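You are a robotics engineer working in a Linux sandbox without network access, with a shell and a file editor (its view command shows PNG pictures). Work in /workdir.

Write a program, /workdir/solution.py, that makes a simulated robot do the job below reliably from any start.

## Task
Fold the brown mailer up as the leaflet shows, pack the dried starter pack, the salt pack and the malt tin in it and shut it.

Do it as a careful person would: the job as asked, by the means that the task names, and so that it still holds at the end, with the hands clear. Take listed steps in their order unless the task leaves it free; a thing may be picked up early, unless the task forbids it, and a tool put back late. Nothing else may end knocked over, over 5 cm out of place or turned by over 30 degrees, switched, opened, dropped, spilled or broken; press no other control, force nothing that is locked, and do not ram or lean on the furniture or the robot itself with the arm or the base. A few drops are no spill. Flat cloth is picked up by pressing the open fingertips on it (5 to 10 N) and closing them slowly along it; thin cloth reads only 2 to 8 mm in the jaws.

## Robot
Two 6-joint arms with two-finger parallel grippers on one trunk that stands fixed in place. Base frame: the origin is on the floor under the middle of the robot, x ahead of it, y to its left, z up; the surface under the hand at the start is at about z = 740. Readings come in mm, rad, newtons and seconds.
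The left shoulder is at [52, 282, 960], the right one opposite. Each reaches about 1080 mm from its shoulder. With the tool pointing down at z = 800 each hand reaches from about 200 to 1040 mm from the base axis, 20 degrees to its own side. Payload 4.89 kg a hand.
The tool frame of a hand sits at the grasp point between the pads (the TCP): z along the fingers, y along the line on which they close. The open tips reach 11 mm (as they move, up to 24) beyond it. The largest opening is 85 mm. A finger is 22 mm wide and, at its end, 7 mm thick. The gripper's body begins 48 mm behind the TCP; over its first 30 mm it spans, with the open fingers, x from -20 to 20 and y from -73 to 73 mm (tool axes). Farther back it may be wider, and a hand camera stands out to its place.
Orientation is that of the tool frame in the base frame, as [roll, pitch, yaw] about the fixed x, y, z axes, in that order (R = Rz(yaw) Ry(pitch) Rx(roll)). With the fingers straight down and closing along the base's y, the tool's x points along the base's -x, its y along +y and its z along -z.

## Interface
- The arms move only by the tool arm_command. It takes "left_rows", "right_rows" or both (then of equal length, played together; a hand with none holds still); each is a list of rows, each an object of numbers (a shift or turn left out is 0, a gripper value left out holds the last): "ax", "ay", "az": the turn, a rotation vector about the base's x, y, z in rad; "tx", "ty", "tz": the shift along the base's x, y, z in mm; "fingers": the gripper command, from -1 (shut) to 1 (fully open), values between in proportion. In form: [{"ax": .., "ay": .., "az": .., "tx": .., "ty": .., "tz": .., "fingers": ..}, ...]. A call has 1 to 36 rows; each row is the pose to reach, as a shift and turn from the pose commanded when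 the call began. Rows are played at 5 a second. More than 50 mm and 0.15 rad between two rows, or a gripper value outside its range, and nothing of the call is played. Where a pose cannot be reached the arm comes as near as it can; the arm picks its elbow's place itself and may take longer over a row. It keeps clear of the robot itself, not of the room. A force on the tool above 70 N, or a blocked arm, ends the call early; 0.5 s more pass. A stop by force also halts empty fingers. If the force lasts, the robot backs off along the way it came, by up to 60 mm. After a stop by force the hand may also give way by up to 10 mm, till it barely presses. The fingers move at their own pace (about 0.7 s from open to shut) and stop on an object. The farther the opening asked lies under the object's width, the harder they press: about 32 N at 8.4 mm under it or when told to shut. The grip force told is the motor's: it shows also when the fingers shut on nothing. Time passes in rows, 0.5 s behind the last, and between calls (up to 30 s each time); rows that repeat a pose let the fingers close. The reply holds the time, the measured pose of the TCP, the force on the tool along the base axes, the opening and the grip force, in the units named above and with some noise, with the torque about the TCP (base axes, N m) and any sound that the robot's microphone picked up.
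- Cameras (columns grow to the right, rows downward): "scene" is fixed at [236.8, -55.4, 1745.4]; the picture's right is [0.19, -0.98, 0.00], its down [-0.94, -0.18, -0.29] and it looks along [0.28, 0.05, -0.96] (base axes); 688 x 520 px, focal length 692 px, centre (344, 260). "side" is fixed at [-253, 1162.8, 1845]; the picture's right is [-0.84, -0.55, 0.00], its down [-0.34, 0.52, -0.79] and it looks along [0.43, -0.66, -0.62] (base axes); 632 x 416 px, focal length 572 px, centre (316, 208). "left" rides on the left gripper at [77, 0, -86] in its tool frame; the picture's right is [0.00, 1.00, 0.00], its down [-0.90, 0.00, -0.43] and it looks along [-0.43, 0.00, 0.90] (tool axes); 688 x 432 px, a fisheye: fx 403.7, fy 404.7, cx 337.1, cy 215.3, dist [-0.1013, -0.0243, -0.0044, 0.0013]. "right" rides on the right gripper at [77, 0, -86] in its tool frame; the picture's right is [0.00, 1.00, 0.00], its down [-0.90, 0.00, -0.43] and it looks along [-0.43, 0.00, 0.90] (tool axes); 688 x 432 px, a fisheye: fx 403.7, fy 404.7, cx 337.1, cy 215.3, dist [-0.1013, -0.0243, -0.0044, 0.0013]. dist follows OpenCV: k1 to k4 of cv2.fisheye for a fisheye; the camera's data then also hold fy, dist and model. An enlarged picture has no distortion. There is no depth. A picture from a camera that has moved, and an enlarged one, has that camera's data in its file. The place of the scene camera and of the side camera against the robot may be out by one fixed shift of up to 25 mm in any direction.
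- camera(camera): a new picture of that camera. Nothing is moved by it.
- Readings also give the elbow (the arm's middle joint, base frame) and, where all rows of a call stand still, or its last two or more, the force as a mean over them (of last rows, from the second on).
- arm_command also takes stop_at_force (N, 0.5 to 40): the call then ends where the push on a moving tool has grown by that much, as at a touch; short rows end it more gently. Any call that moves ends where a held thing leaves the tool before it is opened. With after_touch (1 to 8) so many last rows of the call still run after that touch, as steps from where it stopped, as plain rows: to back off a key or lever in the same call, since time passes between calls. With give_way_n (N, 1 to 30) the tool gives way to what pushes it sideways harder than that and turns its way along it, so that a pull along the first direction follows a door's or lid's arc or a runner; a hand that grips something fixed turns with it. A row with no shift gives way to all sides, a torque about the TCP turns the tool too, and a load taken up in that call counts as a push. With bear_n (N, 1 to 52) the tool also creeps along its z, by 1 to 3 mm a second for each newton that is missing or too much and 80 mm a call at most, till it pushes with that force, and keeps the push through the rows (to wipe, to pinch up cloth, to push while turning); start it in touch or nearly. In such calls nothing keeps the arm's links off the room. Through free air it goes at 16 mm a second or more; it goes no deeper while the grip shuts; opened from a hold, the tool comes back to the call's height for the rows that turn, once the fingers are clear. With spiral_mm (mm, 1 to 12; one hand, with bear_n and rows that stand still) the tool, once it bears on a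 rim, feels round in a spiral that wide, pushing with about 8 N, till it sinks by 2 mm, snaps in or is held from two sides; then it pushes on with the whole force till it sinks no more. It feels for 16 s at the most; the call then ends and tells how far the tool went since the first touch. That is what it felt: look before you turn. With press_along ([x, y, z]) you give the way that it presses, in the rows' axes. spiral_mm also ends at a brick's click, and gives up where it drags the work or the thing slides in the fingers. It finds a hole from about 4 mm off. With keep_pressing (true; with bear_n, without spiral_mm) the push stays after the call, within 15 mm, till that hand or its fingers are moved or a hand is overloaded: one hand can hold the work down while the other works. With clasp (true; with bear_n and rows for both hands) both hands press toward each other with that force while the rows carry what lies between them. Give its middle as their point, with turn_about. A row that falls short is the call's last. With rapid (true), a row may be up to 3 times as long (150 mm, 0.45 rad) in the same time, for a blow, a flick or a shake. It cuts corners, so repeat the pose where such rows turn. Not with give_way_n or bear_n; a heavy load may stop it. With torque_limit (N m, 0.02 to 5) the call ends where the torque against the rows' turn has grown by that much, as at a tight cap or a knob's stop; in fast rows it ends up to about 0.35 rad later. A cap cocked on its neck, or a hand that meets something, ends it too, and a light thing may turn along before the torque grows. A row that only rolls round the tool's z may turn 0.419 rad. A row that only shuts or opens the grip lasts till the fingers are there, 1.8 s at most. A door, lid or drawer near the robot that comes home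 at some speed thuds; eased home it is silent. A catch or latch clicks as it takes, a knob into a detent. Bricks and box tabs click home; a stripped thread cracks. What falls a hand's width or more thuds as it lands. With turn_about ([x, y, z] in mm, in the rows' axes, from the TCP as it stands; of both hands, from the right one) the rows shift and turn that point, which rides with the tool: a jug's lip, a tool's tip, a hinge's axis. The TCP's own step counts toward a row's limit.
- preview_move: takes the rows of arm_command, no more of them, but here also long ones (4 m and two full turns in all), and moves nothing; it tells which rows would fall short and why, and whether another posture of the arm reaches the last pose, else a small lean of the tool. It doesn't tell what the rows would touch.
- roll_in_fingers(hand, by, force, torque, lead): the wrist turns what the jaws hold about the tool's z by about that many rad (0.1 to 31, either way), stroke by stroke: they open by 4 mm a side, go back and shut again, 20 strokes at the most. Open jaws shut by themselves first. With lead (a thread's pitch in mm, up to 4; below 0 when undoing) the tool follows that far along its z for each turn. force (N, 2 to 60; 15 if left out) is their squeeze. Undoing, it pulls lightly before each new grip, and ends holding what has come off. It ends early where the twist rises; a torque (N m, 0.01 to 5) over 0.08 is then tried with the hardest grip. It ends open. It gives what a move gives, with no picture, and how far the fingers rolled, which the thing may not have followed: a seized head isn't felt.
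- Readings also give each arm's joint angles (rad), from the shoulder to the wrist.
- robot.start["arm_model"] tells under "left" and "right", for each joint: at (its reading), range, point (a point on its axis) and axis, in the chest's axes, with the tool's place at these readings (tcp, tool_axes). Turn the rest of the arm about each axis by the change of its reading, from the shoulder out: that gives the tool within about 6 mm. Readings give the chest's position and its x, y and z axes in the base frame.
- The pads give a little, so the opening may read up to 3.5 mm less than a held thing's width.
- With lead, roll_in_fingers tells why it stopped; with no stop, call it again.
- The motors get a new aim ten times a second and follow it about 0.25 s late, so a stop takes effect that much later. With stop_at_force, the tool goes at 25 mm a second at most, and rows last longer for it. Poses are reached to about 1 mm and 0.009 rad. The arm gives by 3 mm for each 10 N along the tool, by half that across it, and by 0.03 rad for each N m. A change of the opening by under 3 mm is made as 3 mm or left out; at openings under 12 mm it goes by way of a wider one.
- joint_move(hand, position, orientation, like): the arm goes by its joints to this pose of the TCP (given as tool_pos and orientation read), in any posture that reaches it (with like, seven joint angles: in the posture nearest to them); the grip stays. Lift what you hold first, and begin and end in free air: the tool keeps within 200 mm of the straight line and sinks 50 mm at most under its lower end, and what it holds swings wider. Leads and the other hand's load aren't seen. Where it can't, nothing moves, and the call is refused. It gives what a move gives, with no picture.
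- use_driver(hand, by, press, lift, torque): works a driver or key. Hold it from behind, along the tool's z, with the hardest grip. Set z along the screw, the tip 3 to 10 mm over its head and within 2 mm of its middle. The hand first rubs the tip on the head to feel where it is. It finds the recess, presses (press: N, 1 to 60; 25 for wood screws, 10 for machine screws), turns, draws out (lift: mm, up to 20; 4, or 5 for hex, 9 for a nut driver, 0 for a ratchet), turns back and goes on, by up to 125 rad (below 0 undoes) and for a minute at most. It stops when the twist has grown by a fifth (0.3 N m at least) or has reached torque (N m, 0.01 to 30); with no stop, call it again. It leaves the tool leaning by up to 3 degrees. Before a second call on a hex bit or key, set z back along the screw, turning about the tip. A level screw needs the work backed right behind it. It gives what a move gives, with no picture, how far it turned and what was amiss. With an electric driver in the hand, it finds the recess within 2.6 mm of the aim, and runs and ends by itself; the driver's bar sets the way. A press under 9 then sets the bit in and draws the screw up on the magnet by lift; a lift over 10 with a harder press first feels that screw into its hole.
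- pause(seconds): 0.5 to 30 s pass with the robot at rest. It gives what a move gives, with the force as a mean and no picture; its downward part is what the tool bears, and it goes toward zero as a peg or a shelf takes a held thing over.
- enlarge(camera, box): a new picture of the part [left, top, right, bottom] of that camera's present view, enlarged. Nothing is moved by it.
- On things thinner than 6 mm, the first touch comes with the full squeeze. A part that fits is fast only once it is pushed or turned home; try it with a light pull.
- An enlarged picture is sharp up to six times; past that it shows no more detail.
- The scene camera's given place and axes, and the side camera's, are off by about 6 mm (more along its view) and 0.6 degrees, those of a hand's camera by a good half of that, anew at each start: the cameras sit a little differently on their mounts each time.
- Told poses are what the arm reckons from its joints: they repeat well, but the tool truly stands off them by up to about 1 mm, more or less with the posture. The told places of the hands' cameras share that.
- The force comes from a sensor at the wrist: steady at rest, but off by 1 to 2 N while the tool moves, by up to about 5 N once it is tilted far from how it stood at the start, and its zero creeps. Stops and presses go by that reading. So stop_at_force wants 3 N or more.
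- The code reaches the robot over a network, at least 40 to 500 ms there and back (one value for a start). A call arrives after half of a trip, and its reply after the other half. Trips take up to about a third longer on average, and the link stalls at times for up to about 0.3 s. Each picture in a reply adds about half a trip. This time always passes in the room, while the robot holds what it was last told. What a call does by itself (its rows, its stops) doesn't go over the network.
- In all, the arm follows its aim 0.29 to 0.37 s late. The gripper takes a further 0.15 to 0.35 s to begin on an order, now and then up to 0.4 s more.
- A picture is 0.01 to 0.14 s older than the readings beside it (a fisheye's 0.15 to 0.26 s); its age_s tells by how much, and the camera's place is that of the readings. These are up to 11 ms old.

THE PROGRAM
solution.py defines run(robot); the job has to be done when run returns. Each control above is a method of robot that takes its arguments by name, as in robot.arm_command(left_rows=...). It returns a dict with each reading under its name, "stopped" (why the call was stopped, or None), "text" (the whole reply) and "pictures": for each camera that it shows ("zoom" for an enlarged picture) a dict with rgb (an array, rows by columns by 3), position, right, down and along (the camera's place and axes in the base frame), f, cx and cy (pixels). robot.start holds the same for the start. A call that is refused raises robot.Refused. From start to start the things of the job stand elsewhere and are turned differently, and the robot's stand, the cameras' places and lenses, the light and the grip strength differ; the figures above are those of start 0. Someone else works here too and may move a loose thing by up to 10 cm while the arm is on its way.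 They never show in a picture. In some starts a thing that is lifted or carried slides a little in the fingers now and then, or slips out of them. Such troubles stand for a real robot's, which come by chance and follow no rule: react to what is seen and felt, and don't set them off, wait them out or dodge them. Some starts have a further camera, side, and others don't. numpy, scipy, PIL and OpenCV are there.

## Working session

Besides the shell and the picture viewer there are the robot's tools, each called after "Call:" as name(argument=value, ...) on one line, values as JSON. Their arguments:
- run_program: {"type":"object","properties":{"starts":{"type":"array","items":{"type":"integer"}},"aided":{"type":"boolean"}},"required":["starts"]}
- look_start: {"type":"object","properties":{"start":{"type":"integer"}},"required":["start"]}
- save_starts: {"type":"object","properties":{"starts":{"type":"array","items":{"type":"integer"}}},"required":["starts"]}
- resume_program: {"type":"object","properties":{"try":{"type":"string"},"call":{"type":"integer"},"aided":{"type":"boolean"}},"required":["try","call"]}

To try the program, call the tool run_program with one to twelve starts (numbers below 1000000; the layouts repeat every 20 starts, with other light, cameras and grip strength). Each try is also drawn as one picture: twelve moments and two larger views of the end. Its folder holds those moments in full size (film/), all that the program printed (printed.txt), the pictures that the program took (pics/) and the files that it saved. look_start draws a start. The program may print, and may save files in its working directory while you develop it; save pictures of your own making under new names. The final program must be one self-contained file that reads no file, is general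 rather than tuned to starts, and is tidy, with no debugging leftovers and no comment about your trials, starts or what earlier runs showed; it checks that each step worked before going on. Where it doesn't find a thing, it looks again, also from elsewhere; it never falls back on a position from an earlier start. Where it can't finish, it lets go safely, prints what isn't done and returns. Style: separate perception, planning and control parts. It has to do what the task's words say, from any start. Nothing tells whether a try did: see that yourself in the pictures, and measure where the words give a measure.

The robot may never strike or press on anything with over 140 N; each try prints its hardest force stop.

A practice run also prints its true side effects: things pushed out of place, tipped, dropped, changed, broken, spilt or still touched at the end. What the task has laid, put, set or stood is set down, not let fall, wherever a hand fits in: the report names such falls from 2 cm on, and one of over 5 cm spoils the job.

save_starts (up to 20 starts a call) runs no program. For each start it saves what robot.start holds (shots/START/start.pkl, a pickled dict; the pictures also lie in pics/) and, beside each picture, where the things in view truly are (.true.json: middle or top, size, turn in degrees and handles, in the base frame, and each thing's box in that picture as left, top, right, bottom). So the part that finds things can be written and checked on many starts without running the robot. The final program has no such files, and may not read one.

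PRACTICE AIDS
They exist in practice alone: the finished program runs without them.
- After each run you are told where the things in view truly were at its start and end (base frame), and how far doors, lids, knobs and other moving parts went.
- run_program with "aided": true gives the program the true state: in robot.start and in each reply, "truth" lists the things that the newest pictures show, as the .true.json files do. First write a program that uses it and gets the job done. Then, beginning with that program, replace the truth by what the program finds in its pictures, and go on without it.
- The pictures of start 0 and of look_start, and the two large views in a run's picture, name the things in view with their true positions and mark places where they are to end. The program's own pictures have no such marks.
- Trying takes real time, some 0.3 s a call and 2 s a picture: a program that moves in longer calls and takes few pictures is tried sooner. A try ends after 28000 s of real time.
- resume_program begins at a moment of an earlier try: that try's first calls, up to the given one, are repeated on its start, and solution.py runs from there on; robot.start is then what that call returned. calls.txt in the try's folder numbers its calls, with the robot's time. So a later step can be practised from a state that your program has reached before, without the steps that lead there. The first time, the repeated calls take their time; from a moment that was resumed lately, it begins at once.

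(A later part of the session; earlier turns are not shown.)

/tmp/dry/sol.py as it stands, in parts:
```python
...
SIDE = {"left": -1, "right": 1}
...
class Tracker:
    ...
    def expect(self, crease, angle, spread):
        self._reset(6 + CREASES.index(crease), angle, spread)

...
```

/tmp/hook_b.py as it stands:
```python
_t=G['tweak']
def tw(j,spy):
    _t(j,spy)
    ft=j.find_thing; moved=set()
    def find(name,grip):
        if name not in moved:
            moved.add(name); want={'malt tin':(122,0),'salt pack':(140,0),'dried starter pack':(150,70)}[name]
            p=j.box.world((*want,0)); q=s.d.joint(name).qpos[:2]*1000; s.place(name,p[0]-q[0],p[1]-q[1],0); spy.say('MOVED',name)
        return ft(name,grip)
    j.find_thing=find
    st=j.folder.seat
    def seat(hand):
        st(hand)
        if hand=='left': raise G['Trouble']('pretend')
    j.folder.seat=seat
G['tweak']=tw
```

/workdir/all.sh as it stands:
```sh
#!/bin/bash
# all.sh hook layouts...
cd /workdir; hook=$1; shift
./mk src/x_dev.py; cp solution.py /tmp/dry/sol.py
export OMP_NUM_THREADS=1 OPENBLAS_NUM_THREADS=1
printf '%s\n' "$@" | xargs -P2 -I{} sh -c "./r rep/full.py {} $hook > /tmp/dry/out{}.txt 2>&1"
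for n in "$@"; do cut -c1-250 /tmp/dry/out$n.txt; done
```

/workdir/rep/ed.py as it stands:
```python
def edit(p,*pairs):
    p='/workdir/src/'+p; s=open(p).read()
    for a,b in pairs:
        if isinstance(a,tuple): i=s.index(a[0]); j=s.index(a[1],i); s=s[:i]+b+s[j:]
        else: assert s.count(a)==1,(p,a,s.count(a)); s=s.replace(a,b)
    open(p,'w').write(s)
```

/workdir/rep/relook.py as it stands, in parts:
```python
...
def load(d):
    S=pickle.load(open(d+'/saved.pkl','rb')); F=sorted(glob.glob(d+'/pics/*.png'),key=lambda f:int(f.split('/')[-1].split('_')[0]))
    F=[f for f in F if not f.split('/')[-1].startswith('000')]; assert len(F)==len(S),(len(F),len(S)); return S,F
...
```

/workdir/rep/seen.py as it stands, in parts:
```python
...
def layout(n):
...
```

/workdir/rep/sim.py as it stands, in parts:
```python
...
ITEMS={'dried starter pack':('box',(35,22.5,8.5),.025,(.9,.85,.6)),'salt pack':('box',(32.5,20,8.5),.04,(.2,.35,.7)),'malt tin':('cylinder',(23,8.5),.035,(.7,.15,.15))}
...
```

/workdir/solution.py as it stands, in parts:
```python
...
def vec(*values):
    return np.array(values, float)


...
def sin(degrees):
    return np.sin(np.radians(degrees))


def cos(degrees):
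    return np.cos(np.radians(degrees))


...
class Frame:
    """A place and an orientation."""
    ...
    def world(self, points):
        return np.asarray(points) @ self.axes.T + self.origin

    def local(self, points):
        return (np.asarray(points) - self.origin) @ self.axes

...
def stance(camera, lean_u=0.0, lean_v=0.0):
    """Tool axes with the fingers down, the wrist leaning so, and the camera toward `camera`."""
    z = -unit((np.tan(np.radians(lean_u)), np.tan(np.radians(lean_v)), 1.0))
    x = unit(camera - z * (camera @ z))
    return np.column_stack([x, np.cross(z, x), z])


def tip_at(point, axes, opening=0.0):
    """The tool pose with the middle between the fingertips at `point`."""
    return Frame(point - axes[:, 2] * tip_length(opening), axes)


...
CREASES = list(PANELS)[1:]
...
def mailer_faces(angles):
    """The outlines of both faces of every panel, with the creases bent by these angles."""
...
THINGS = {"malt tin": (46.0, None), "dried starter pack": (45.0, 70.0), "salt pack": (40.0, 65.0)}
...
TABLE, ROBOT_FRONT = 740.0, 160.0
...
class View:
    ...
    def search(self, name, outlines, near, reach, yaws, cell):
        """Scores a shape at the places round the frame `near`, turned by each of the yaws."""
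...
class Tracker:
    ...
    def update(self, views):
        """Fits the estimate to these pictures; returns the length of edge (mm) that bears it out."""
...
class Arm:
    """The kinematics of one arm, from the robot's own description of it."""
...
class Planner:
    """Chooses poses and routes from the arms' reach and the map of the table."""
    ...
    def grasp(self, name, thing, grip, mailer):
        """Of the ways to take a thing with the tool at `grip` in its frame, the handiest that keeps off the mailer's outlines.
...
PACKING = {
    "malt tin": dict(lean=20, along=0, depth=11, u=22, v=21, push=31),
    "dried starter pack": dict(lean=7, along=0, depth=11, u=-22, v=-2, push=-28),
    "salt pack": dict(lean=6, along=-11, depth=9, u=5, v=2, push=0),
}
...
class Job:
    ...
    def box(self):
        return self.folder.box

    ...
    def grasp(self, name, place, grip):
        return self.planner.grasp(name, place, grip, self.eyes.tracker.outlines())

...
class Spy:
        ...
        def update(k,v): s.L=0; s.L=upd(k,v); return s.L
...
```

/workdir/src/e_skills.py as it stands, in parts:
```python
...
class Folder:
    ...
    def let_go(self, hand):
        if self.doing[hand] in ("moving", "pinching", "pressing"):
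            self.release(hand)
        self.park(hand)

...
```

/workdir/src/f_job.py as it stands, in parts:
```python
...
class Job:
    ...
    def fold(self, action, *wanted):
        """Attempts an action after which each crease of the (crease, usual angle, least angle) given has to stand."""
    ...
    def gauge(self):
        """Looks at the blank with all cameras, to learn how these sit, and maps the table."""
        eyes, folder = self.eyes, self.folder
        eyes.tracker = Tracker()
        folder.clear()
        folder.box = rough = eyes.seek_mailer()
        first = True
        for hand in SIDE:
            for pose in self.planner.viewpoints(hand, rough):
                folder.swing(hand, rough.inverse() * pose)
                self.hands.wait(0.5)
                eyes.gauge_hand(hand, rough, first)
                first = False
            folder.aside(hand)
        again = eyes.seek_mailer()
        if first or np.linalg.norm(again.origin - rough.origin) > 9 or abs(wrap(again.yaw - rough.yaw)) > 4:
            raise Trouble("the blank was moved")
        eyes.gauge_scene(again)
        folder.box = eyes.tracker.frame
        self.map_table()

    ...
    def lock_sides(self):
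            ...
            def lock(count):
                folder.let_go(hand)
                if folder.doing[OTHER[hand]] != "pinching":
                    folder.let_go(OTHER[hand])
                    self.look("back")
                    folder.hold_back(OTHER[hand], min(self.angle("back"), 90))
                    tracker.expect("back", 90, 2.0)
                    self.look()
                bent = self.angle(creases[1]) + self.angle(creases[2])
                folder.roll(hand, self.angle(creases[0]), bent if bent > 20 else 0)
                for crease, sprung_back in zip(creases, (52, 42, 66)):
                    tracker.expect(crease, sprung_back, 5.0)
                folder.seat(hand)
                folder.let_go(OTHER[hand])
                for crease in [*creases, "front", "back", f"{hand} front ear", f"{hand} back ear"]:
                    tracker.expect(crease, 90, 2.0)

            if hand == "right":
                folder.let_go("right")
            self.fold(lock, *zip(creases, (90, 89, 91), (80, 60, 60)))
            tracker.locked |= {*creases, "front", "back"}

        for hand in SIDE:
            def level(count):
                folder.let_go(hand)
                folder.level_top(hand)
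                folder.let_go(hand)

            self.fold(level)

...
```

```bash
cd /workdir; PYTHONPATH=rep python3 - <<'EOF'
from ed import edit
edit('f_job.py',
 (('''                for crease in [*creases, "front", "back", f"{hand} front ear", f"{hand} back ear"]:''','''        for hand in SIDE:
            def level'''),'''
            if hand == "right":
                folder.let_go("right")
            self.fold(lock, *zip(creases, (90, 89, 91), (80, 0, 0)))  # left alone, only a locked wall stands upright
            for crease in [*creases, "front", "back", f"{hand} front ear", f"{hand} back ear"]:
                tracker.expect(crease, 90, 2.0)
            tracker.locked |= {*creases, "front", "back"}

'''))
EOF
sed -n '/def lock_sides/,/def pack_all/p' src/f_job.py; ./all.sh /tmp/hook_b.py 0 18; for n in 0 18; do sed -n '/roll left/,/station lid/p' /tmp/dry/$n/log.txt | grep -v '   >' | grep -v 'look.*sc [0-9.]*$' | cut -c1-130 | head -70; done
```

```text
    def lock_sides(self):
        folder, tracker = self.folder, self.eyes.tracker
        for hand in ("right", "left"):
            creases = [f"{hand} {name}" for name in ("outer", "top", "inner")]

            def lock(count):
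                folder.let_go(hand)
                if folder.doing[OTHER[hand]] != "pinching":
                    folder.let_go(OTHER[hand])
                    self.look("back")
                    folder.hold_back(OTHER[hand], min(self.angle("back"), 90))
                    tracker.expect("back", 90, 2.0)
                    self.look()
                bent = self.angle(creases[1]) + self.angle(creases[2])
                folder.roll(hand, self.angle(creases[0]), bent if bent > 20 else 0)
                for crease, sprung_back in zip(creases, (52, 42, 66)):
                    tracker.expect(crease, sprung_back, 5.0)
                folder.seat(hand)
                folder.let_go(OTHER[hand])

            if hand == "right":
                folder.let_go("right")
            self.fold(lock, *zip(creases, (90, 89, 91), (80, 0, 0)))  # left alone, only a locked wall stands upright
            for crease in [*creases, "front", "back", f"{hand} front ear", f"{hand} back ear"]:
                tracker.expect(crease, 90, 2.0)
            tracker.locked |= {*creases, "front", "back"}

        for hand in SIDE:
            def level(count):
                folder.let_go(hand)
                folder.level_top(hand)
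                folder.let_go(hand)

            self.fold(level)

    def pack_all(self):
packing the three things: the malt tin is out of reach
packing the three things: the dried starter pack is out of reach
packing the three things: the dried starter pack is out of reach
packing the three things: the dried starter pack is out of reach
packing the three things: the dried starter pack is out of reach
packing the three things: the dried starter pack is out of reach
packing the three things: the dried starter pack is out of reach
packing the three things: the dried starter pack is out of reach
packing the three things: the dried starter pack is out of reach
Stopped: the dried starter pack is out of reach. Not done: packing the three things; folding the lid's flap and wings; shutting the lid.
0 sim 602 real 82 {'lid': 6, 'tuck flap': 0, 'left lid wing': 0, 'right lid wing': 0} [array([174.,  78.,   7.]), array([511., -10.,   7.]), array([54., 25., 10.])]
packing the three things: the malt tin is out of reach
packing the three things: the malt tin is out of reach
packing the three things: the malt tin is out of reach
packing the three things: the malt tin is out of reach
packing the three things: the malt tin is out of reach
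packing the three things: the malt tin is out of reach
packing the three things: the malt tin is out of reach
packing the three things: the malt tin is out of reach
Stopped: the malt tin is out of reach. Not done: packing the three things; folding the lid's flap and wings; shutting the lid.
18 sim 486 real 66 {'lid': 6, 'tuck flap': 0, 'left lid wing': 0, 'right lid wing': 0} [array([ 474., -212.,    7.]), array([ 401., -129.,    7.]), array([122.,  -0.,   7.])]
 217 t416   roll left err(0.8 0.1 0.0) lbe=89 low=89 lwt=91 liw=61 L[1.4 0.1 2.2] w52.2 R[-1.8 -0.  -0.4] w9.0  
 221 t424   seat left err(0.0 0.2 0.0) liw=90 L[-1.4 -0.   2.1] w9.1 R[ 1.  -0.  -0.7] w9.1  maxF 32 
 234 t451   hold_down left err(0.2 0.3 -0.0) liw=87 L[ 0.3  0.3 18.9] w-0.0  
 242 t465   hold_down right err(0.1 -0.1 -0.1) rwt=92 riw=87 R[-0.4  0.3 19. ] w-0.0  
 247 t469 MOVED malt tin 
 250 t472 thing malt None None sc 0.13,0.10
 256 t481 thing malt 458 180 -90 err [-0.3  0.1] 51 sc 0.89,0.27,0.18,0.90,0.95
 259 t481 inside malt False [('malt', array([122. ,  -0. ,   8.5]), 0), ('drie', array([ 531.2, -151.2,    8.5]), 0), ('salt', arr
 262 t481 map edge 180 back 656 {'malt': ['458 180 -90'], 'drie': ['308 -225 -70'], 'salt': ['438 -135 -180']} sc 0.89,0.27,0.18,0
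 262 t481 station packing 456 350 -90 
 272 t499   hold_front left err(-0.1 -0.0 0.0) L[-0.  -0.1  4.5] w2.6  
 276 t506   carry left err(-0.3 0.2 0.1) L[ 1.2 -0.2  2.2] w2.6  
 285 t518 thing malt 458 180 -90 err [-0.3  0.1] 51 sc 0.85,0.94
 290 t526   pick  err(0.1 0.1 -0.0) w45.8 
 300 t538   put  err(0.1 0.1 -0.0)  
 303 t545   shove  err(-0.1 0.1 -0.0)  
 309 t549 inside malt True [('malt', array([53.4, 24.5, 11.5]), 0), ('drie', array([ 578.7, -149.5,    8.5]), 0), ('salt', array([
 309 t549 MOVED dried starter pack 
 312 t552 thing drie None None sc 0.34,0.38
 318 t560 thing drie 526 200 -70 err [0.2 0.7] -1 sc 0.92,0.39,0.21,0.91,0.95
 321 t560 inside drie False [('malt', array([53.4, 24.5, 11.5]), 0), ('drie', array([150.2,  70.1,   8.5]), 0), ('salt', array([48
 324 t560 map edge 180 back 656 {'drie': ['525 198 -70'], 'salt': ['438 -135 -180']} sc 0.91,0.39,0.21,0.92,0.21,0.17
 324 t560 station packing 448 374 -90 
 334 t577   hold_front left err(0.0 0.0 0.0) L[-0.1 -0.2  4.5] w2.6  
 338 t584   carry left err(-0.3 -0.0 0.1) L[1.3 0.5 2.2] w2.6  
 349 t602 inside drie False [('malt', array([54. , 24.7, 11.5]), 0), ('drie', array([174.4,  78.1,   8.5]), 0), ('salt', array([51
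 352 t602 map edge 180 back 656 {'drie': ['525 198 -70'], 'salt': ['438 -135 -180']} sc 0.91,0.39,0.21,0.92,0.21,0.17
 352 t602 station packing 448 374 -90 
 355 t602 inside drie False [('malt', array([54. , 24.7, 11.5]), 0), ('drie', array([174.4,  78.1,   8.5]), 0), ('salt', array([51
 358 t602 map edge 180 back 656 {'drie': ['525 198 -70'], 'salt': ['438 -135 -180']} sc 0.92,0.39,0.21,0.92,0.21,0.17
 358 t602 station packing 448 374 -90 
 361 t602 inside drie False [('malt', array([54. , 24.7, 11.5]), 0), ('drie', array([174.4,  78.1,   8.5]), 0), ('salt', array([51
 364 t602 map edge 180 back 656 {'drie': ['525 198 -70'], 'salt': ['438 -135 -180']} sc 0.91,0.39,0.21,0.92,0.21,0.17
 364 t602 station packing 448 374 -90 
 367 t602 inside drie False [('malt', array([54. , 24.7, 11.5]), 0), ('drie', array([174.4,  78.1,   8.5]), 0), ('salt', array([51
 370 t602 map edge 180 back 656 {'drie': ['525 200 -70'], 'salt': ['438 -135 -180']} sc 0.91,0.39,0.21,0.92,0.21,0.17
 370 t602 station packing 448 374 -90 
 373 t602 inside drie False [('malt', array([54. , 24.7, 11.5]), 0), ('drie', array([174.4,  78.1,   8.5]), 0), ('salt', array([51
 376 t602 map edge 180 back 656 {'drie': ['525 198 -70'], 'salt': ['438 -135 -180']} sc 0.92,0.40,0.21,0.92,0.21,0.17
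 376 t602 station packing 448 374 -90 
 379 t602 inside drie False [('malt', array([54. , 24.7, 11.5]), 0), ('drie', array([174.4,  78.1,   8.5]), 0), ('salt', array([51
 382 t602 map edge 180 back 656 {'drie': ['525 198 -70'], 'salt': ['438 -135 -180']} sc 0.91,0.39,0.20,0.92,0.21,0.17
 382 t602 station packing 448 374 -90 
 385 t602 inside drie False [('malt', array([54. , 24.7, 11.5]), 0), ('drie', array([174.4,  78.1,   8.5]), 0), ('salt', array([51
 385 t602 end err(0.3 0.1 -0.0) 
 217 t419   roll left err(0.7 -0.2 0.0) lbe=89 low=89 lwt=91 liw=61 L[1.4 0.1 2.2] w52.2 R[-1.8 -0.  -0.4] w9.0  
 221 t428   seat left err(-0.0 -0.0 -0.0) liw=90 L[-1.3  0.   2.1] w9.1 R[ 0.9 -0.  -0.8] w9.1  maxF 31 
 234 t454   hold_down left err(0.2 0.2 -0.0) liw=87 L[ 0.3  0.3 18.9] w-0.0  
 242 t469   hold_down right err(0.2 -0.3 -0.1) rwt=92 riw=87 R[-0.4  0.3 19. ] w-0.0  
 247 t473 MOVED malt tin 
 250 t476 thing malt None None sc 0.11,0.08
 256 t486 thing malt 458 180 -90 err [ 0.5 -0.1] -90 sc 0.84,0.27,0.17,0.87,0.94
 259 t486 inside malt False [('malt', array([122.1,  -0.2,   8.5]), 0), ('drie', array([ 473.6, -211.8,    8.5]), 0), ('salt', arr
 262 t486 map edge 188 back 536 {'malt': ['458 180 -90'], 'drie': ['248 -168 -110'], 'salt': ['330 -98 -85']} sc 0.84,0.27,0.17,0.
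 262 t486 station packing 456 326 -90 
 265 t486 inside malt False [('malt', array([122.1,  -0.2,   8.5]), 0), ('drie', array([ 473.6, -211.8,    8.5]), 0), ('salt', arr
 268 t486 map edge 188 back 536 {'malt': ['458 180 -90'], 'drie': ['248 -168 -110'], 'salt': ['330 -98 -85']} sc 0.84,0.27,0.17,0.
 268 t486 station packing 456 326 -90 
 271 t486 inside malt False [('malt', array([122.1,  -0.2,   8.5]), 0), ('drie', array([ 473.6, -211.8,    8.5]), 0), ('salt', arr
 274 t486 map edge 188 back 536 {'malt': ['458 180 -90'], 'drie': ['248 -168 -110'], 'salt': ['330 -98 -85']} sc 0.84,0.27,0.17,0.
 274 t486 station packing 456 326 -90 
 277 t486 inside malt False [('malt', array([122.1,  -0.2,   8.5]), 0), ('drie', array([ 473.6, -211.8,    8.5]), 0), ('salt', arr
 280 t486 map edge 188 back 536 {'malt': ['458 180 -90'], 'drie': ['248 -168 -110'], 'salt': ['330 -98 -85']} sc 0.84,0.27,0.18,0.
 280 t486 station packing 456 326 -90 
 283 t486 inside malt False [('malt', array([122.1,  -0.2,   8.5]), 0), ('drie', array([ 473.6, -211.8,    8.5]), 0), ('salt', arr
 286 t486 map edge 188 back 536 {'malt': ['458 180 -90'], 'drie': ['248 -168 -110'], 'salt': ['330 -98 -85']} sc 0.84,0.27,0.17,0.
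 286 t486 station packing 456 326 -90 
 289 t486 inside malt False [('malt', array([122.1,  -0.2,   8.5]), 0), ('drie', array([ 473.6, -211.8,    8.5]), 0), ('salt', arr
 292 t486 map edge 188 back 536 {'malt': ['458 180 -90'], 'drie': ['250 -168 -110'], 'salt': ['330 -98 -85']} sc 0.84,0.27,0.17,0.
 292 t486 station packing 456 326 -90 
 295 t486 inside malt False [('malt', array([122.1,  -0.2,   8.5]), 0), ('drie', array([ 473.6, -211.8,    8.5]), 0), ('salt', arr
 298 t486 map edge 188 back 536 {'malt': ['458 180 -90'], 'drie': ['248 -168 -110'], 'salt': ['330 -98 -85']} sc 0.84,0.27,0.18,0.
 298 t486 station packing 456 326 -90 
 301 t486 inside malt False [('malt', array([122.1,  -0.2,   8.5]), 0), ('drie', array([ 473.6, -211.8,    8.5]), 0), ('salt', arr
 301 t486 end err(0.1 0.1 0.0) 
```

```bash
cd /workdir; cat rep/relook.py | head -40; cat > /tmp/feas2.py <<'EOF'
import sys,pickle,glob,json,re,numpy as np
sys.path.insert(0,'/workdir/rep')
from seen import layout,ITEMS
G={'__name__':'x'}; exec(open('/workdir/solution.py').read(),G); globals().update(G)
st=pickle.load(open('/workdir/shots/0/start.pkl','rb')); P=Planner({h:Arm(st,h) for h in SIDE}); r=np.random.default_rng(0)
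ang=[{'lid':0,'flap':0}.get(c,0 if 'wing' in c else 90) for c in CREASES]; faces=mailer_faces(ang); bad=[]; N=0
for n in range(20):
    kw,edge=layout(n); m=re.search(r'station sides (\d+) (\d+)',open(f'/tmp/dry/{n}/log.txt').read()); box=Frame.level(int(m[1]),int(m[2]),TABLE,-90); out=[box.world(f) for f in faces]
    for name,t in zip(ITEMS,kw['items']):
        k=PACKING[name]; grip=tip_at(vec(0,k['along'],17-k['depth']),stance(-V,0,-k['lean']),THINGS[name][0])
        for _ in range(12):
            a=r.uniform(0,360); d=r.uniform(40,100); p=np.array(t[:2])+d*vec(cos(a),sin(a))
            if p[0]<edge+35: continue
            N+=1
            try: P.grasp(name,Frame.level(*p,TABLE,t[2]-90+r.uniform(-30,30)),grip,out)
            except Trouble: bad.append((n,name[:4],p.round().tolist(),box.local((*p,0))[:2].round().tolist()))
print(len(bad),N); print(*bad,sep='\n')
EOF
./r /tmp/feas2.py
```

```text
"""relook.py rundir n [creases]: repeats the look whose last picture is call n, from the saved state; draws evidence."""
from vis import *
import os
def load(d):
    S=pickle.load(open(d+'/saved.pkl','rb')); F=sorted(glob.glob(d+'/pics/*.png'),key=lambda f:int(f.split('/')[-1].split('_')[0]))
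    F=[f for f in F if not f.split('/')[-1].startswith('000')]; assert len(F)==len(S),(len(F),len(S)); return S,F
def pic(f):
    p={k:(np.array(v) if isinstance(v,list) else v) for k,v in json.load(open(f[:-3]+'json')).items()}; p['rgb']=cv2.imread(f)[:,:,::-1].copy(); return p
def views(d,n):
    S,F=load(d); i=[k for k,s in enumerate(S) if s['n']==n][0]; j=i
    while S[j]['cam']!='scene': j-=1
    T=Tracker(); T.state[:]=S[j]['state']; T.covariance[22:,22:]*=0.1
    return T,[View(S[k]['cam'],pic(F[k]),T) for k in range(j,i+1)],S[i]['truth']
if __name__=='__main__':
    T,V_,tr=views(sys.argv[1],int(sys.argv[2])); cre=sys.argv[3:]; before={c:T.angle(c) for c in cre}; T.put(T.frame)
    for c in cre:
        T.expect(c,before[c],5.); idx=6+CREASES.index(c)
        for v in V_:
            o=[]
            for a in range(0,101,7): s=T.state.copy(); s[idx]=a; o.append(T.agreement([v],s))
            print(c,v.camera,(np.array(o)-max(o)).round().astype(int))
        T.scan(V_,c); print('scan',T.angle(c))
    print('L',T.update(V_),{c:round(T.angle(c)) for c in CREASES})
    sheet([draw(v,T.outlines(),.75,'mailer') for v in V_],3)
4 690
(0, 'drie', [240.0, -281.0], [583.0, -224.0])
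(2, 'drie', [224.0, -202.0], [528.0, -248.0])
(18, 'drie', [229.0, -255.0], [557.0, -235.0])
(18, 'drie', [229.0, -250.0], [552.0, -235.0])
```

```bash
cd /workdir && wc -l src/*.py && cat src/f_job.py
```

```text
  183 src/a_geometry.py
  375 src/b_vision.py
  118 src/c_arms.py
  173 src/c_plan.py
  119 src/d_control.py
  464 src/e_skills.py
  373 src/f_job.py
   84 src/x_dev.py
 1889 total

# ======================================================================================
# The job: each step is done, looked at and, if need be, done again
# ======================================================================================

# For each thing: the hand's lean, the grip's place along it and below its top, where in the box it is
# set down, and how far it is then pushed toward its side wall to leave room for the last one.
PACKING = {
    "malt tin": dict(lean=20, along=0, depth=11, u=22, v=21, push=31),
    "dried starter pack": dict(lean=7, along=0, depth=11, u=-22, v=-2, push=-28),
    "salt pack": dict(lean=6, along=-11, depth=9, u=5, v=2, push=0),
}
LOOKOUTS = [Frame.level(x, y, TABLE, -90) for x, y in ((560, 0), (560, -150), (320, -150), (320, 0))]
TRIES, PACKING_TRIES = 3, 8


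class Job:
    def __init__(self, robot):
        self.hands, self.eyes = Hands(robot), Eyes(robot)
        self.folder, self.planner = Folder(self.hands), Planner(self.hands.arms)
        self.places = {name: [] for name in THINGS}
        self.station = None
        self.steps = [
            ("finding the blank and the things", self.survey),
            ("raising the front and back walls", self.fold_walls),
            ("folding in the ears", self.fold_ears),
            ("raising the outer side walls", self.raise_sides),
            ("locking the side walls", self.lock_sides),
            ("packing the three things", self.pack_all),
            ("folding the lid's flap and wings", self.fold_lid),
            ("shutting the lid", self.shut),
        ]

    def do(self):
        while self.steps:
            self.steps[0][1]()
            self.steps.pop(0)
        self.folder.clear()

    # --- looking and trying again ---

    @property
    def box(self):
        return self.folder.box

    def angle(self, crease):
        return self.eyes.tracker.angle(crease)

    def shape(self):
        return mailer_faces(self.eyes.tracker.state[Tracker.ANGLES])[::2]

    def look(self, *creases):
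        cameras = [hand for hand in SIDE if self.folder.doing[hand] in ("parked", "peering")]
        self.folder.box = self.eyes.measure_mailer(self.box, cameras, creases)

    def look_afresh(self, *creases):
        """Clears the hands away and finds the mailer again, wherever it now lies."""
        self.folder.clear()
        try:
            self.look(*creases)
        except Trouble:
            self.folder.box = self.eyes.seek_mailer()
            self.look(*creases)

    def attempt(self, action, done, creases=(), tries=TRIES):
        """Repeats an action, which is told the number of its try, until it is seen to be done."""
        for count in range(tries):
            try:
                action(count)
                if done():
                    return
                reason = "it did not come out as it should"
            except Trouble as trouble:
                reason = str(trouble)
            self.look_afresh(*creases)
            if done():
                return
            print(f"{self.steps[0][0]}: {reason}")
        raise Trouble(reason)

    def fold(self, action, *wanted):
        """Attempts an action after which each crease of the (crease, usual angle, least angle) given has to stand."""
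        creases = [crease for crease, _, _ in wanted]
        done = lambda: all(self.angle(crease) >= least for crease, _, least in wanted)

        def act(count):
            action(count)
            for crease, usual, _ in wanted:
                self.eyes.tracker.expect(crease, usual, 5.0)
            self.look(*creases)

        self.attempt(act, done, creases)

    def hold(self, hand, under_flap=False):
        """Has this hand hold the mailer at its station by the front wall, and the other one wait beside it."""
        folder = self.folder
        folder.let_go(OTHER[hand])
        if folder.doing[hand] != "pinching":
            folder.let_go(hand)
            self.look("front")
            if under_flap:
                folder.hold_under_flap(hand)
            else:
                folder.hold_front(hand, self.angle("front"))
            self.eyes.tracker.expect("front", 88, 2.0)
            self.look()
        route = self.planner.route(self.box, self.station, self.shape())
        if route:
            folder.aside(OTHER[hand])
            folder.carry(hand, route)
            folder.park(OTHER[hand])
            self.look()

    def choose_station(self, stage):
        self.station = self.planner.station(stage, self.box, self.shape())

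    # --- the steps ---

    def survey(self):
        for count in range(TRIES):
            try:
                return self.gauge()
            except Trouble as trouble:
                reason = str(trouble)
                print(f"{self.steps[0][0]}: {reason}")
        raise Trouble(reason)

    def gauge(self):
        """Looks at the blank with all cameras, to learn how these sit, and maps the table."""
        eyes, folder = self.eyes, self.folder
        eyes.tracker = Tracker()
        folder.clear()
        folder.box = rough = eyes.seek_mailer()
        first = True
        for hand in SIDE:
            for pose in self.planner.viewpoints(hand, rough):
                folder.swing(hand, rough.inverse() * pose)
                self.hands.wait(0.5)
                eyes.gauge_hand(hand, rough, first)
                first = False
            folder.aside(hand)
        again = eyes.seek_mailer()
        if first or np.linalg.norm(again.origin - rough.origin) > 9 or abs(wrap(again.yaw - rough.yaw)) > 4:
            raise Trouble("the blank was moved")
        eyes.gauge_scene(again)
        folder.box = eyes.tracker.frame
        self.map_table()

    def map_table(self):
        """With both hands aside: where the things lie that are still to be packed, and where the table is free."""
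        views = [self.eyes.view(camera) for camera in CAMERAS]
        self.places = {name: self.eyes.seek_thing(name) for name in self.places}
        things = [each[0].world(thing_outline(name, 0)) for name, each in self.places.items() if each]
        self.planner.table = TableMap(views, self.eyes.tracker.outlines(), things)

    def fold_walls(self):
        folder = self.folder

        def prise(count):
            for _ in range(3):
                overhang = self.planner.overhang(self.box.world(PRISING_SPOT))
                if overhang > 0:
                    folder.drag(overhang + 8)
                    self.look_afresh()
            planned = self.box
            lifter, u, axes = self.planner.prise(planned)
            folder.hold_down(OTHER[lifter], HOLDING_SPOT, axes, 0, 47 + 2 * count)
            folder.peer_at_edge(lifter, u)
            self.look()
            if np.linalg.norm(self.box.origin - planned.origin) > 15:
                raise Trouble("the blank was moved")
            folder.prise_front_wall(lifter, u, 21 + 1.5 * count)
            folder.clear()

        def slide(count):
            self.map_table()
            self.choose_station("walls")
            for _ in range(3):
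                if not self.at_station():
                    route = self.planner.route(self.box, self.station, self.shape())
                    folder.slide(*self.planner.slide(self.box, route), self.angle("front"))
                    self.look_afresh("front")

        def front(count):
            folder.let_go("left")
            folder.fold_front_wall(self.angle("front"), 145 + 3 * count)

        def back(count):
            folder.fold_back_wall(145 + 5 * count)

        self.fold(prise, ("front", 58, 35))
        self.attempt(slide, self.at_station, ["front"])
        self.fold(front, ("front", 88, 70))
        self.fold(back, ("back", 78, 62), ("front", 84, 66))

    def at_station(self):
        return np.linalg.norm(self.box.origin - self.station.origin) < 25 and abs(wrap(self.box.yaw - self.station.yaw)) < 6

    def fold_ears(self):
        self.choose_station("sides")
        for hand in SIDE:
            def back(count):
                self.hold(OTHER[hand])
                self.folder.fold_ear(hand, 1, 10 * count)

            def front(count):
                self.hold(OTHER[hand])
                self.folder.fold_ear(hand, -1, 10 * count)
                self.folder.peer_at_front_ear(hand)

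            self.fold(back, (f"{hand} back ear", 88, 60))
            self.fold(front, (f"{hand} front ear", 88, 60))

    def raise_sides(self):
        for hand in ("right", "left"):
            def side(count):
                self.hold(OTHER[hand])
                self.folder.raise_side(hand)

            self.fold(side, (f"{hand} outer", 45, 28))

    def lock_sides(self):
        folder, tracker = self.folder, self.eyes.tracker
        for hand in ("right", "left"):
            creases = [f"{hand} {name}" for name in ("outer", "top", "inner")]

            def lock(count):
                folder.let_go(hand)
                if folder.doing[OTHER[hand]] != "pinching":
                    folder.let_go(OTHER[hand])
                    self.look("back")
                    folder.hold_back(OTHER[hand], min(self.angle("back"), 90))
                    tracker.expect("back", 90, 2.0)
                    self.look()
                bent = self.angle(creases[1]) + self.angle(creases[2])
                folder.roll(hand, self.angle(creases[0]), bent if bent > 20 else 0)
                for crease, sprung_back in zip(creases, (52, 42, 66)):
                    tracker.expect(crease, sprung_back, 5.0)
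                folder.seat(hand)
                folder.let_go(OTHER[hand])

            if hand == "right":
                folder.let_go("right")
            self.fold(lock, *zip(creases, (90, 89, 91), (80, 0, 0)))  # left alone, only a locked wall stands upright
            for crease in [*creases, "front", "back", f"{hand} front ear", f"{hand} back ear"]:
                tracker.expect(crease, 90, 2.0)
            tracker.locked |= {*creases, "front", "back"}

        for hand in SIDE:
            def level(count):
                folder.let_go(hand)
                folder.level_top(hand)
                folder.let_go(hand)

            self.fold(level)

    def pack_all(self):
        for name in PACKING:
            self.pack(name, **PACKING[name])
            del self.places[name]

    def grasp(self, name, place, grip):
        return self.planner.grasp(name, place, grip, self.eyes.tracker.outlines())

    def make_room(self, name):
        """Takes the box away from a thing that lies close by it, or back to where the right hand reaches it."""
        self.map_table()
        if not self.at_station() or any(np.linalg.norm(each.origin - self.box.origin) < 230 for each in self.places[name][:1]):
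            self.choose_station("packing")
        if not self.at_station():
            self.hold("left")
            self.folder.let_go("left")

    def find_thing(self, name, grip):
        """The thing's exact place, from close by; where it isn't as last seen, the whole table is searched."""
        def from_above(places):
            for place in places:
                for _ in range(3):
                    self.folder.hover(self.grasp(name, place, grip).moved(UP * 100))
                    near, place = place, self.eyes.measure_thing(name, place, "right")
                    if place is None:
                        break
                    if np.linalg.norm(place.origin - near.origin) < 25:
                        return place
            return None

        place = from_above(self.places[name][:1])
        if place is None:
            self.folder.clear()
            self.eyes.view("scene")
            seen = [self.eyes.measure_thing(name, each, "scene") for each in self.eyes.seek_thing(name)]
            seen = [each for each in seen if each]
            place = from_above(seen + LOOKOUTS) or (seen[0] if seen else None)
        if place is None:
            raise Trouble(f"the {name} was not found")
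        self.places[name] = [place]
        return place

    def pack(self, name, lean, along, depth, u, v, push):
        folder, width, axes = self.folder, THINGS[name][0], stance(-V, 0, -lean)
        grip = tip_at(vec(0, along, THING_HEIGHT - depth), axes, width)

        def inside():
            self.look()
            return self.eyes.sees_inside(name, self.box)

        def stow(count):
            if count:
                self.make_room(name)
            folder.pick(self.grasp(name, self.find_thing(name, grip), grip), width)
            self.look()
            folder.put(grip.moved(vec(u, v, CARD)), width)
            if push:
                face = vec(u - np.sign(push) * width / 2, v + along, 0)
                folder.shove(face, face + U * push, axes)
            folder.leave_box()

        self.attempt(stow, inside, tries=PACKING_TRIES)

    def fold_lid(self):
        folder = self.folder
        folder.clear()
        self.map_table()
        self.choose_station("lid")

        def flap(count):
            self.hold("right")
            folder.fold_flap()

        self.fold(flap, ("flap", 46, 25))
        for hand in SIDE:
            def wing(count):
                self.hold(OTHER[hand], under_flap=True)
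                folder.fold_wing(hand, 166 + 5 * count)

            self.fold(wing, (f"{hand} wing", 93, 84))

    def shut(self):
        folder = self.folder
        self.station = Frame.level(*self.station.origin, 0)

        def close(count):
            if self.angle("lid") < 20:
                if not self.at_station():
                    self.hold("left", under_flap=True)
                    folder.clear()
                    self.look()
                folder.back_stop()
                folder.park("right")
                self.look()
                folder.tuck_in()
                folder.press_lid(66.5)
            elif self.angle("flap") > 65 and self.angle("lid") > 60:
                folder.swing("right", on_lid(self.angle("lid"))[0].moved(UP * 60), 80)
                folder.press_lid(self.angle("lid") - 6)
            else:
                raise Trouble("the flap lies outside the front wall")
            folder.let_go("left")

        self.fold(close, ("lid", 91, 85), ("flap", 88, 65))


def run(robot):
    job = Job(robot)
    try:
        job.do()
        print("The mailer is folded, packed and shut.")
    except (Trouble, robot.Refused) as trouble:
        print(f"Stopped: {trouble}. Not done: {'; '.join(name for name, _ in job.steps) or 'clearing the hands'}.")
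        try:
            job.folder.clear()
        except (Trouble, robot.Refused) as trouble:
            print(f"The hands could not be taken clear: {trouble}.")
```

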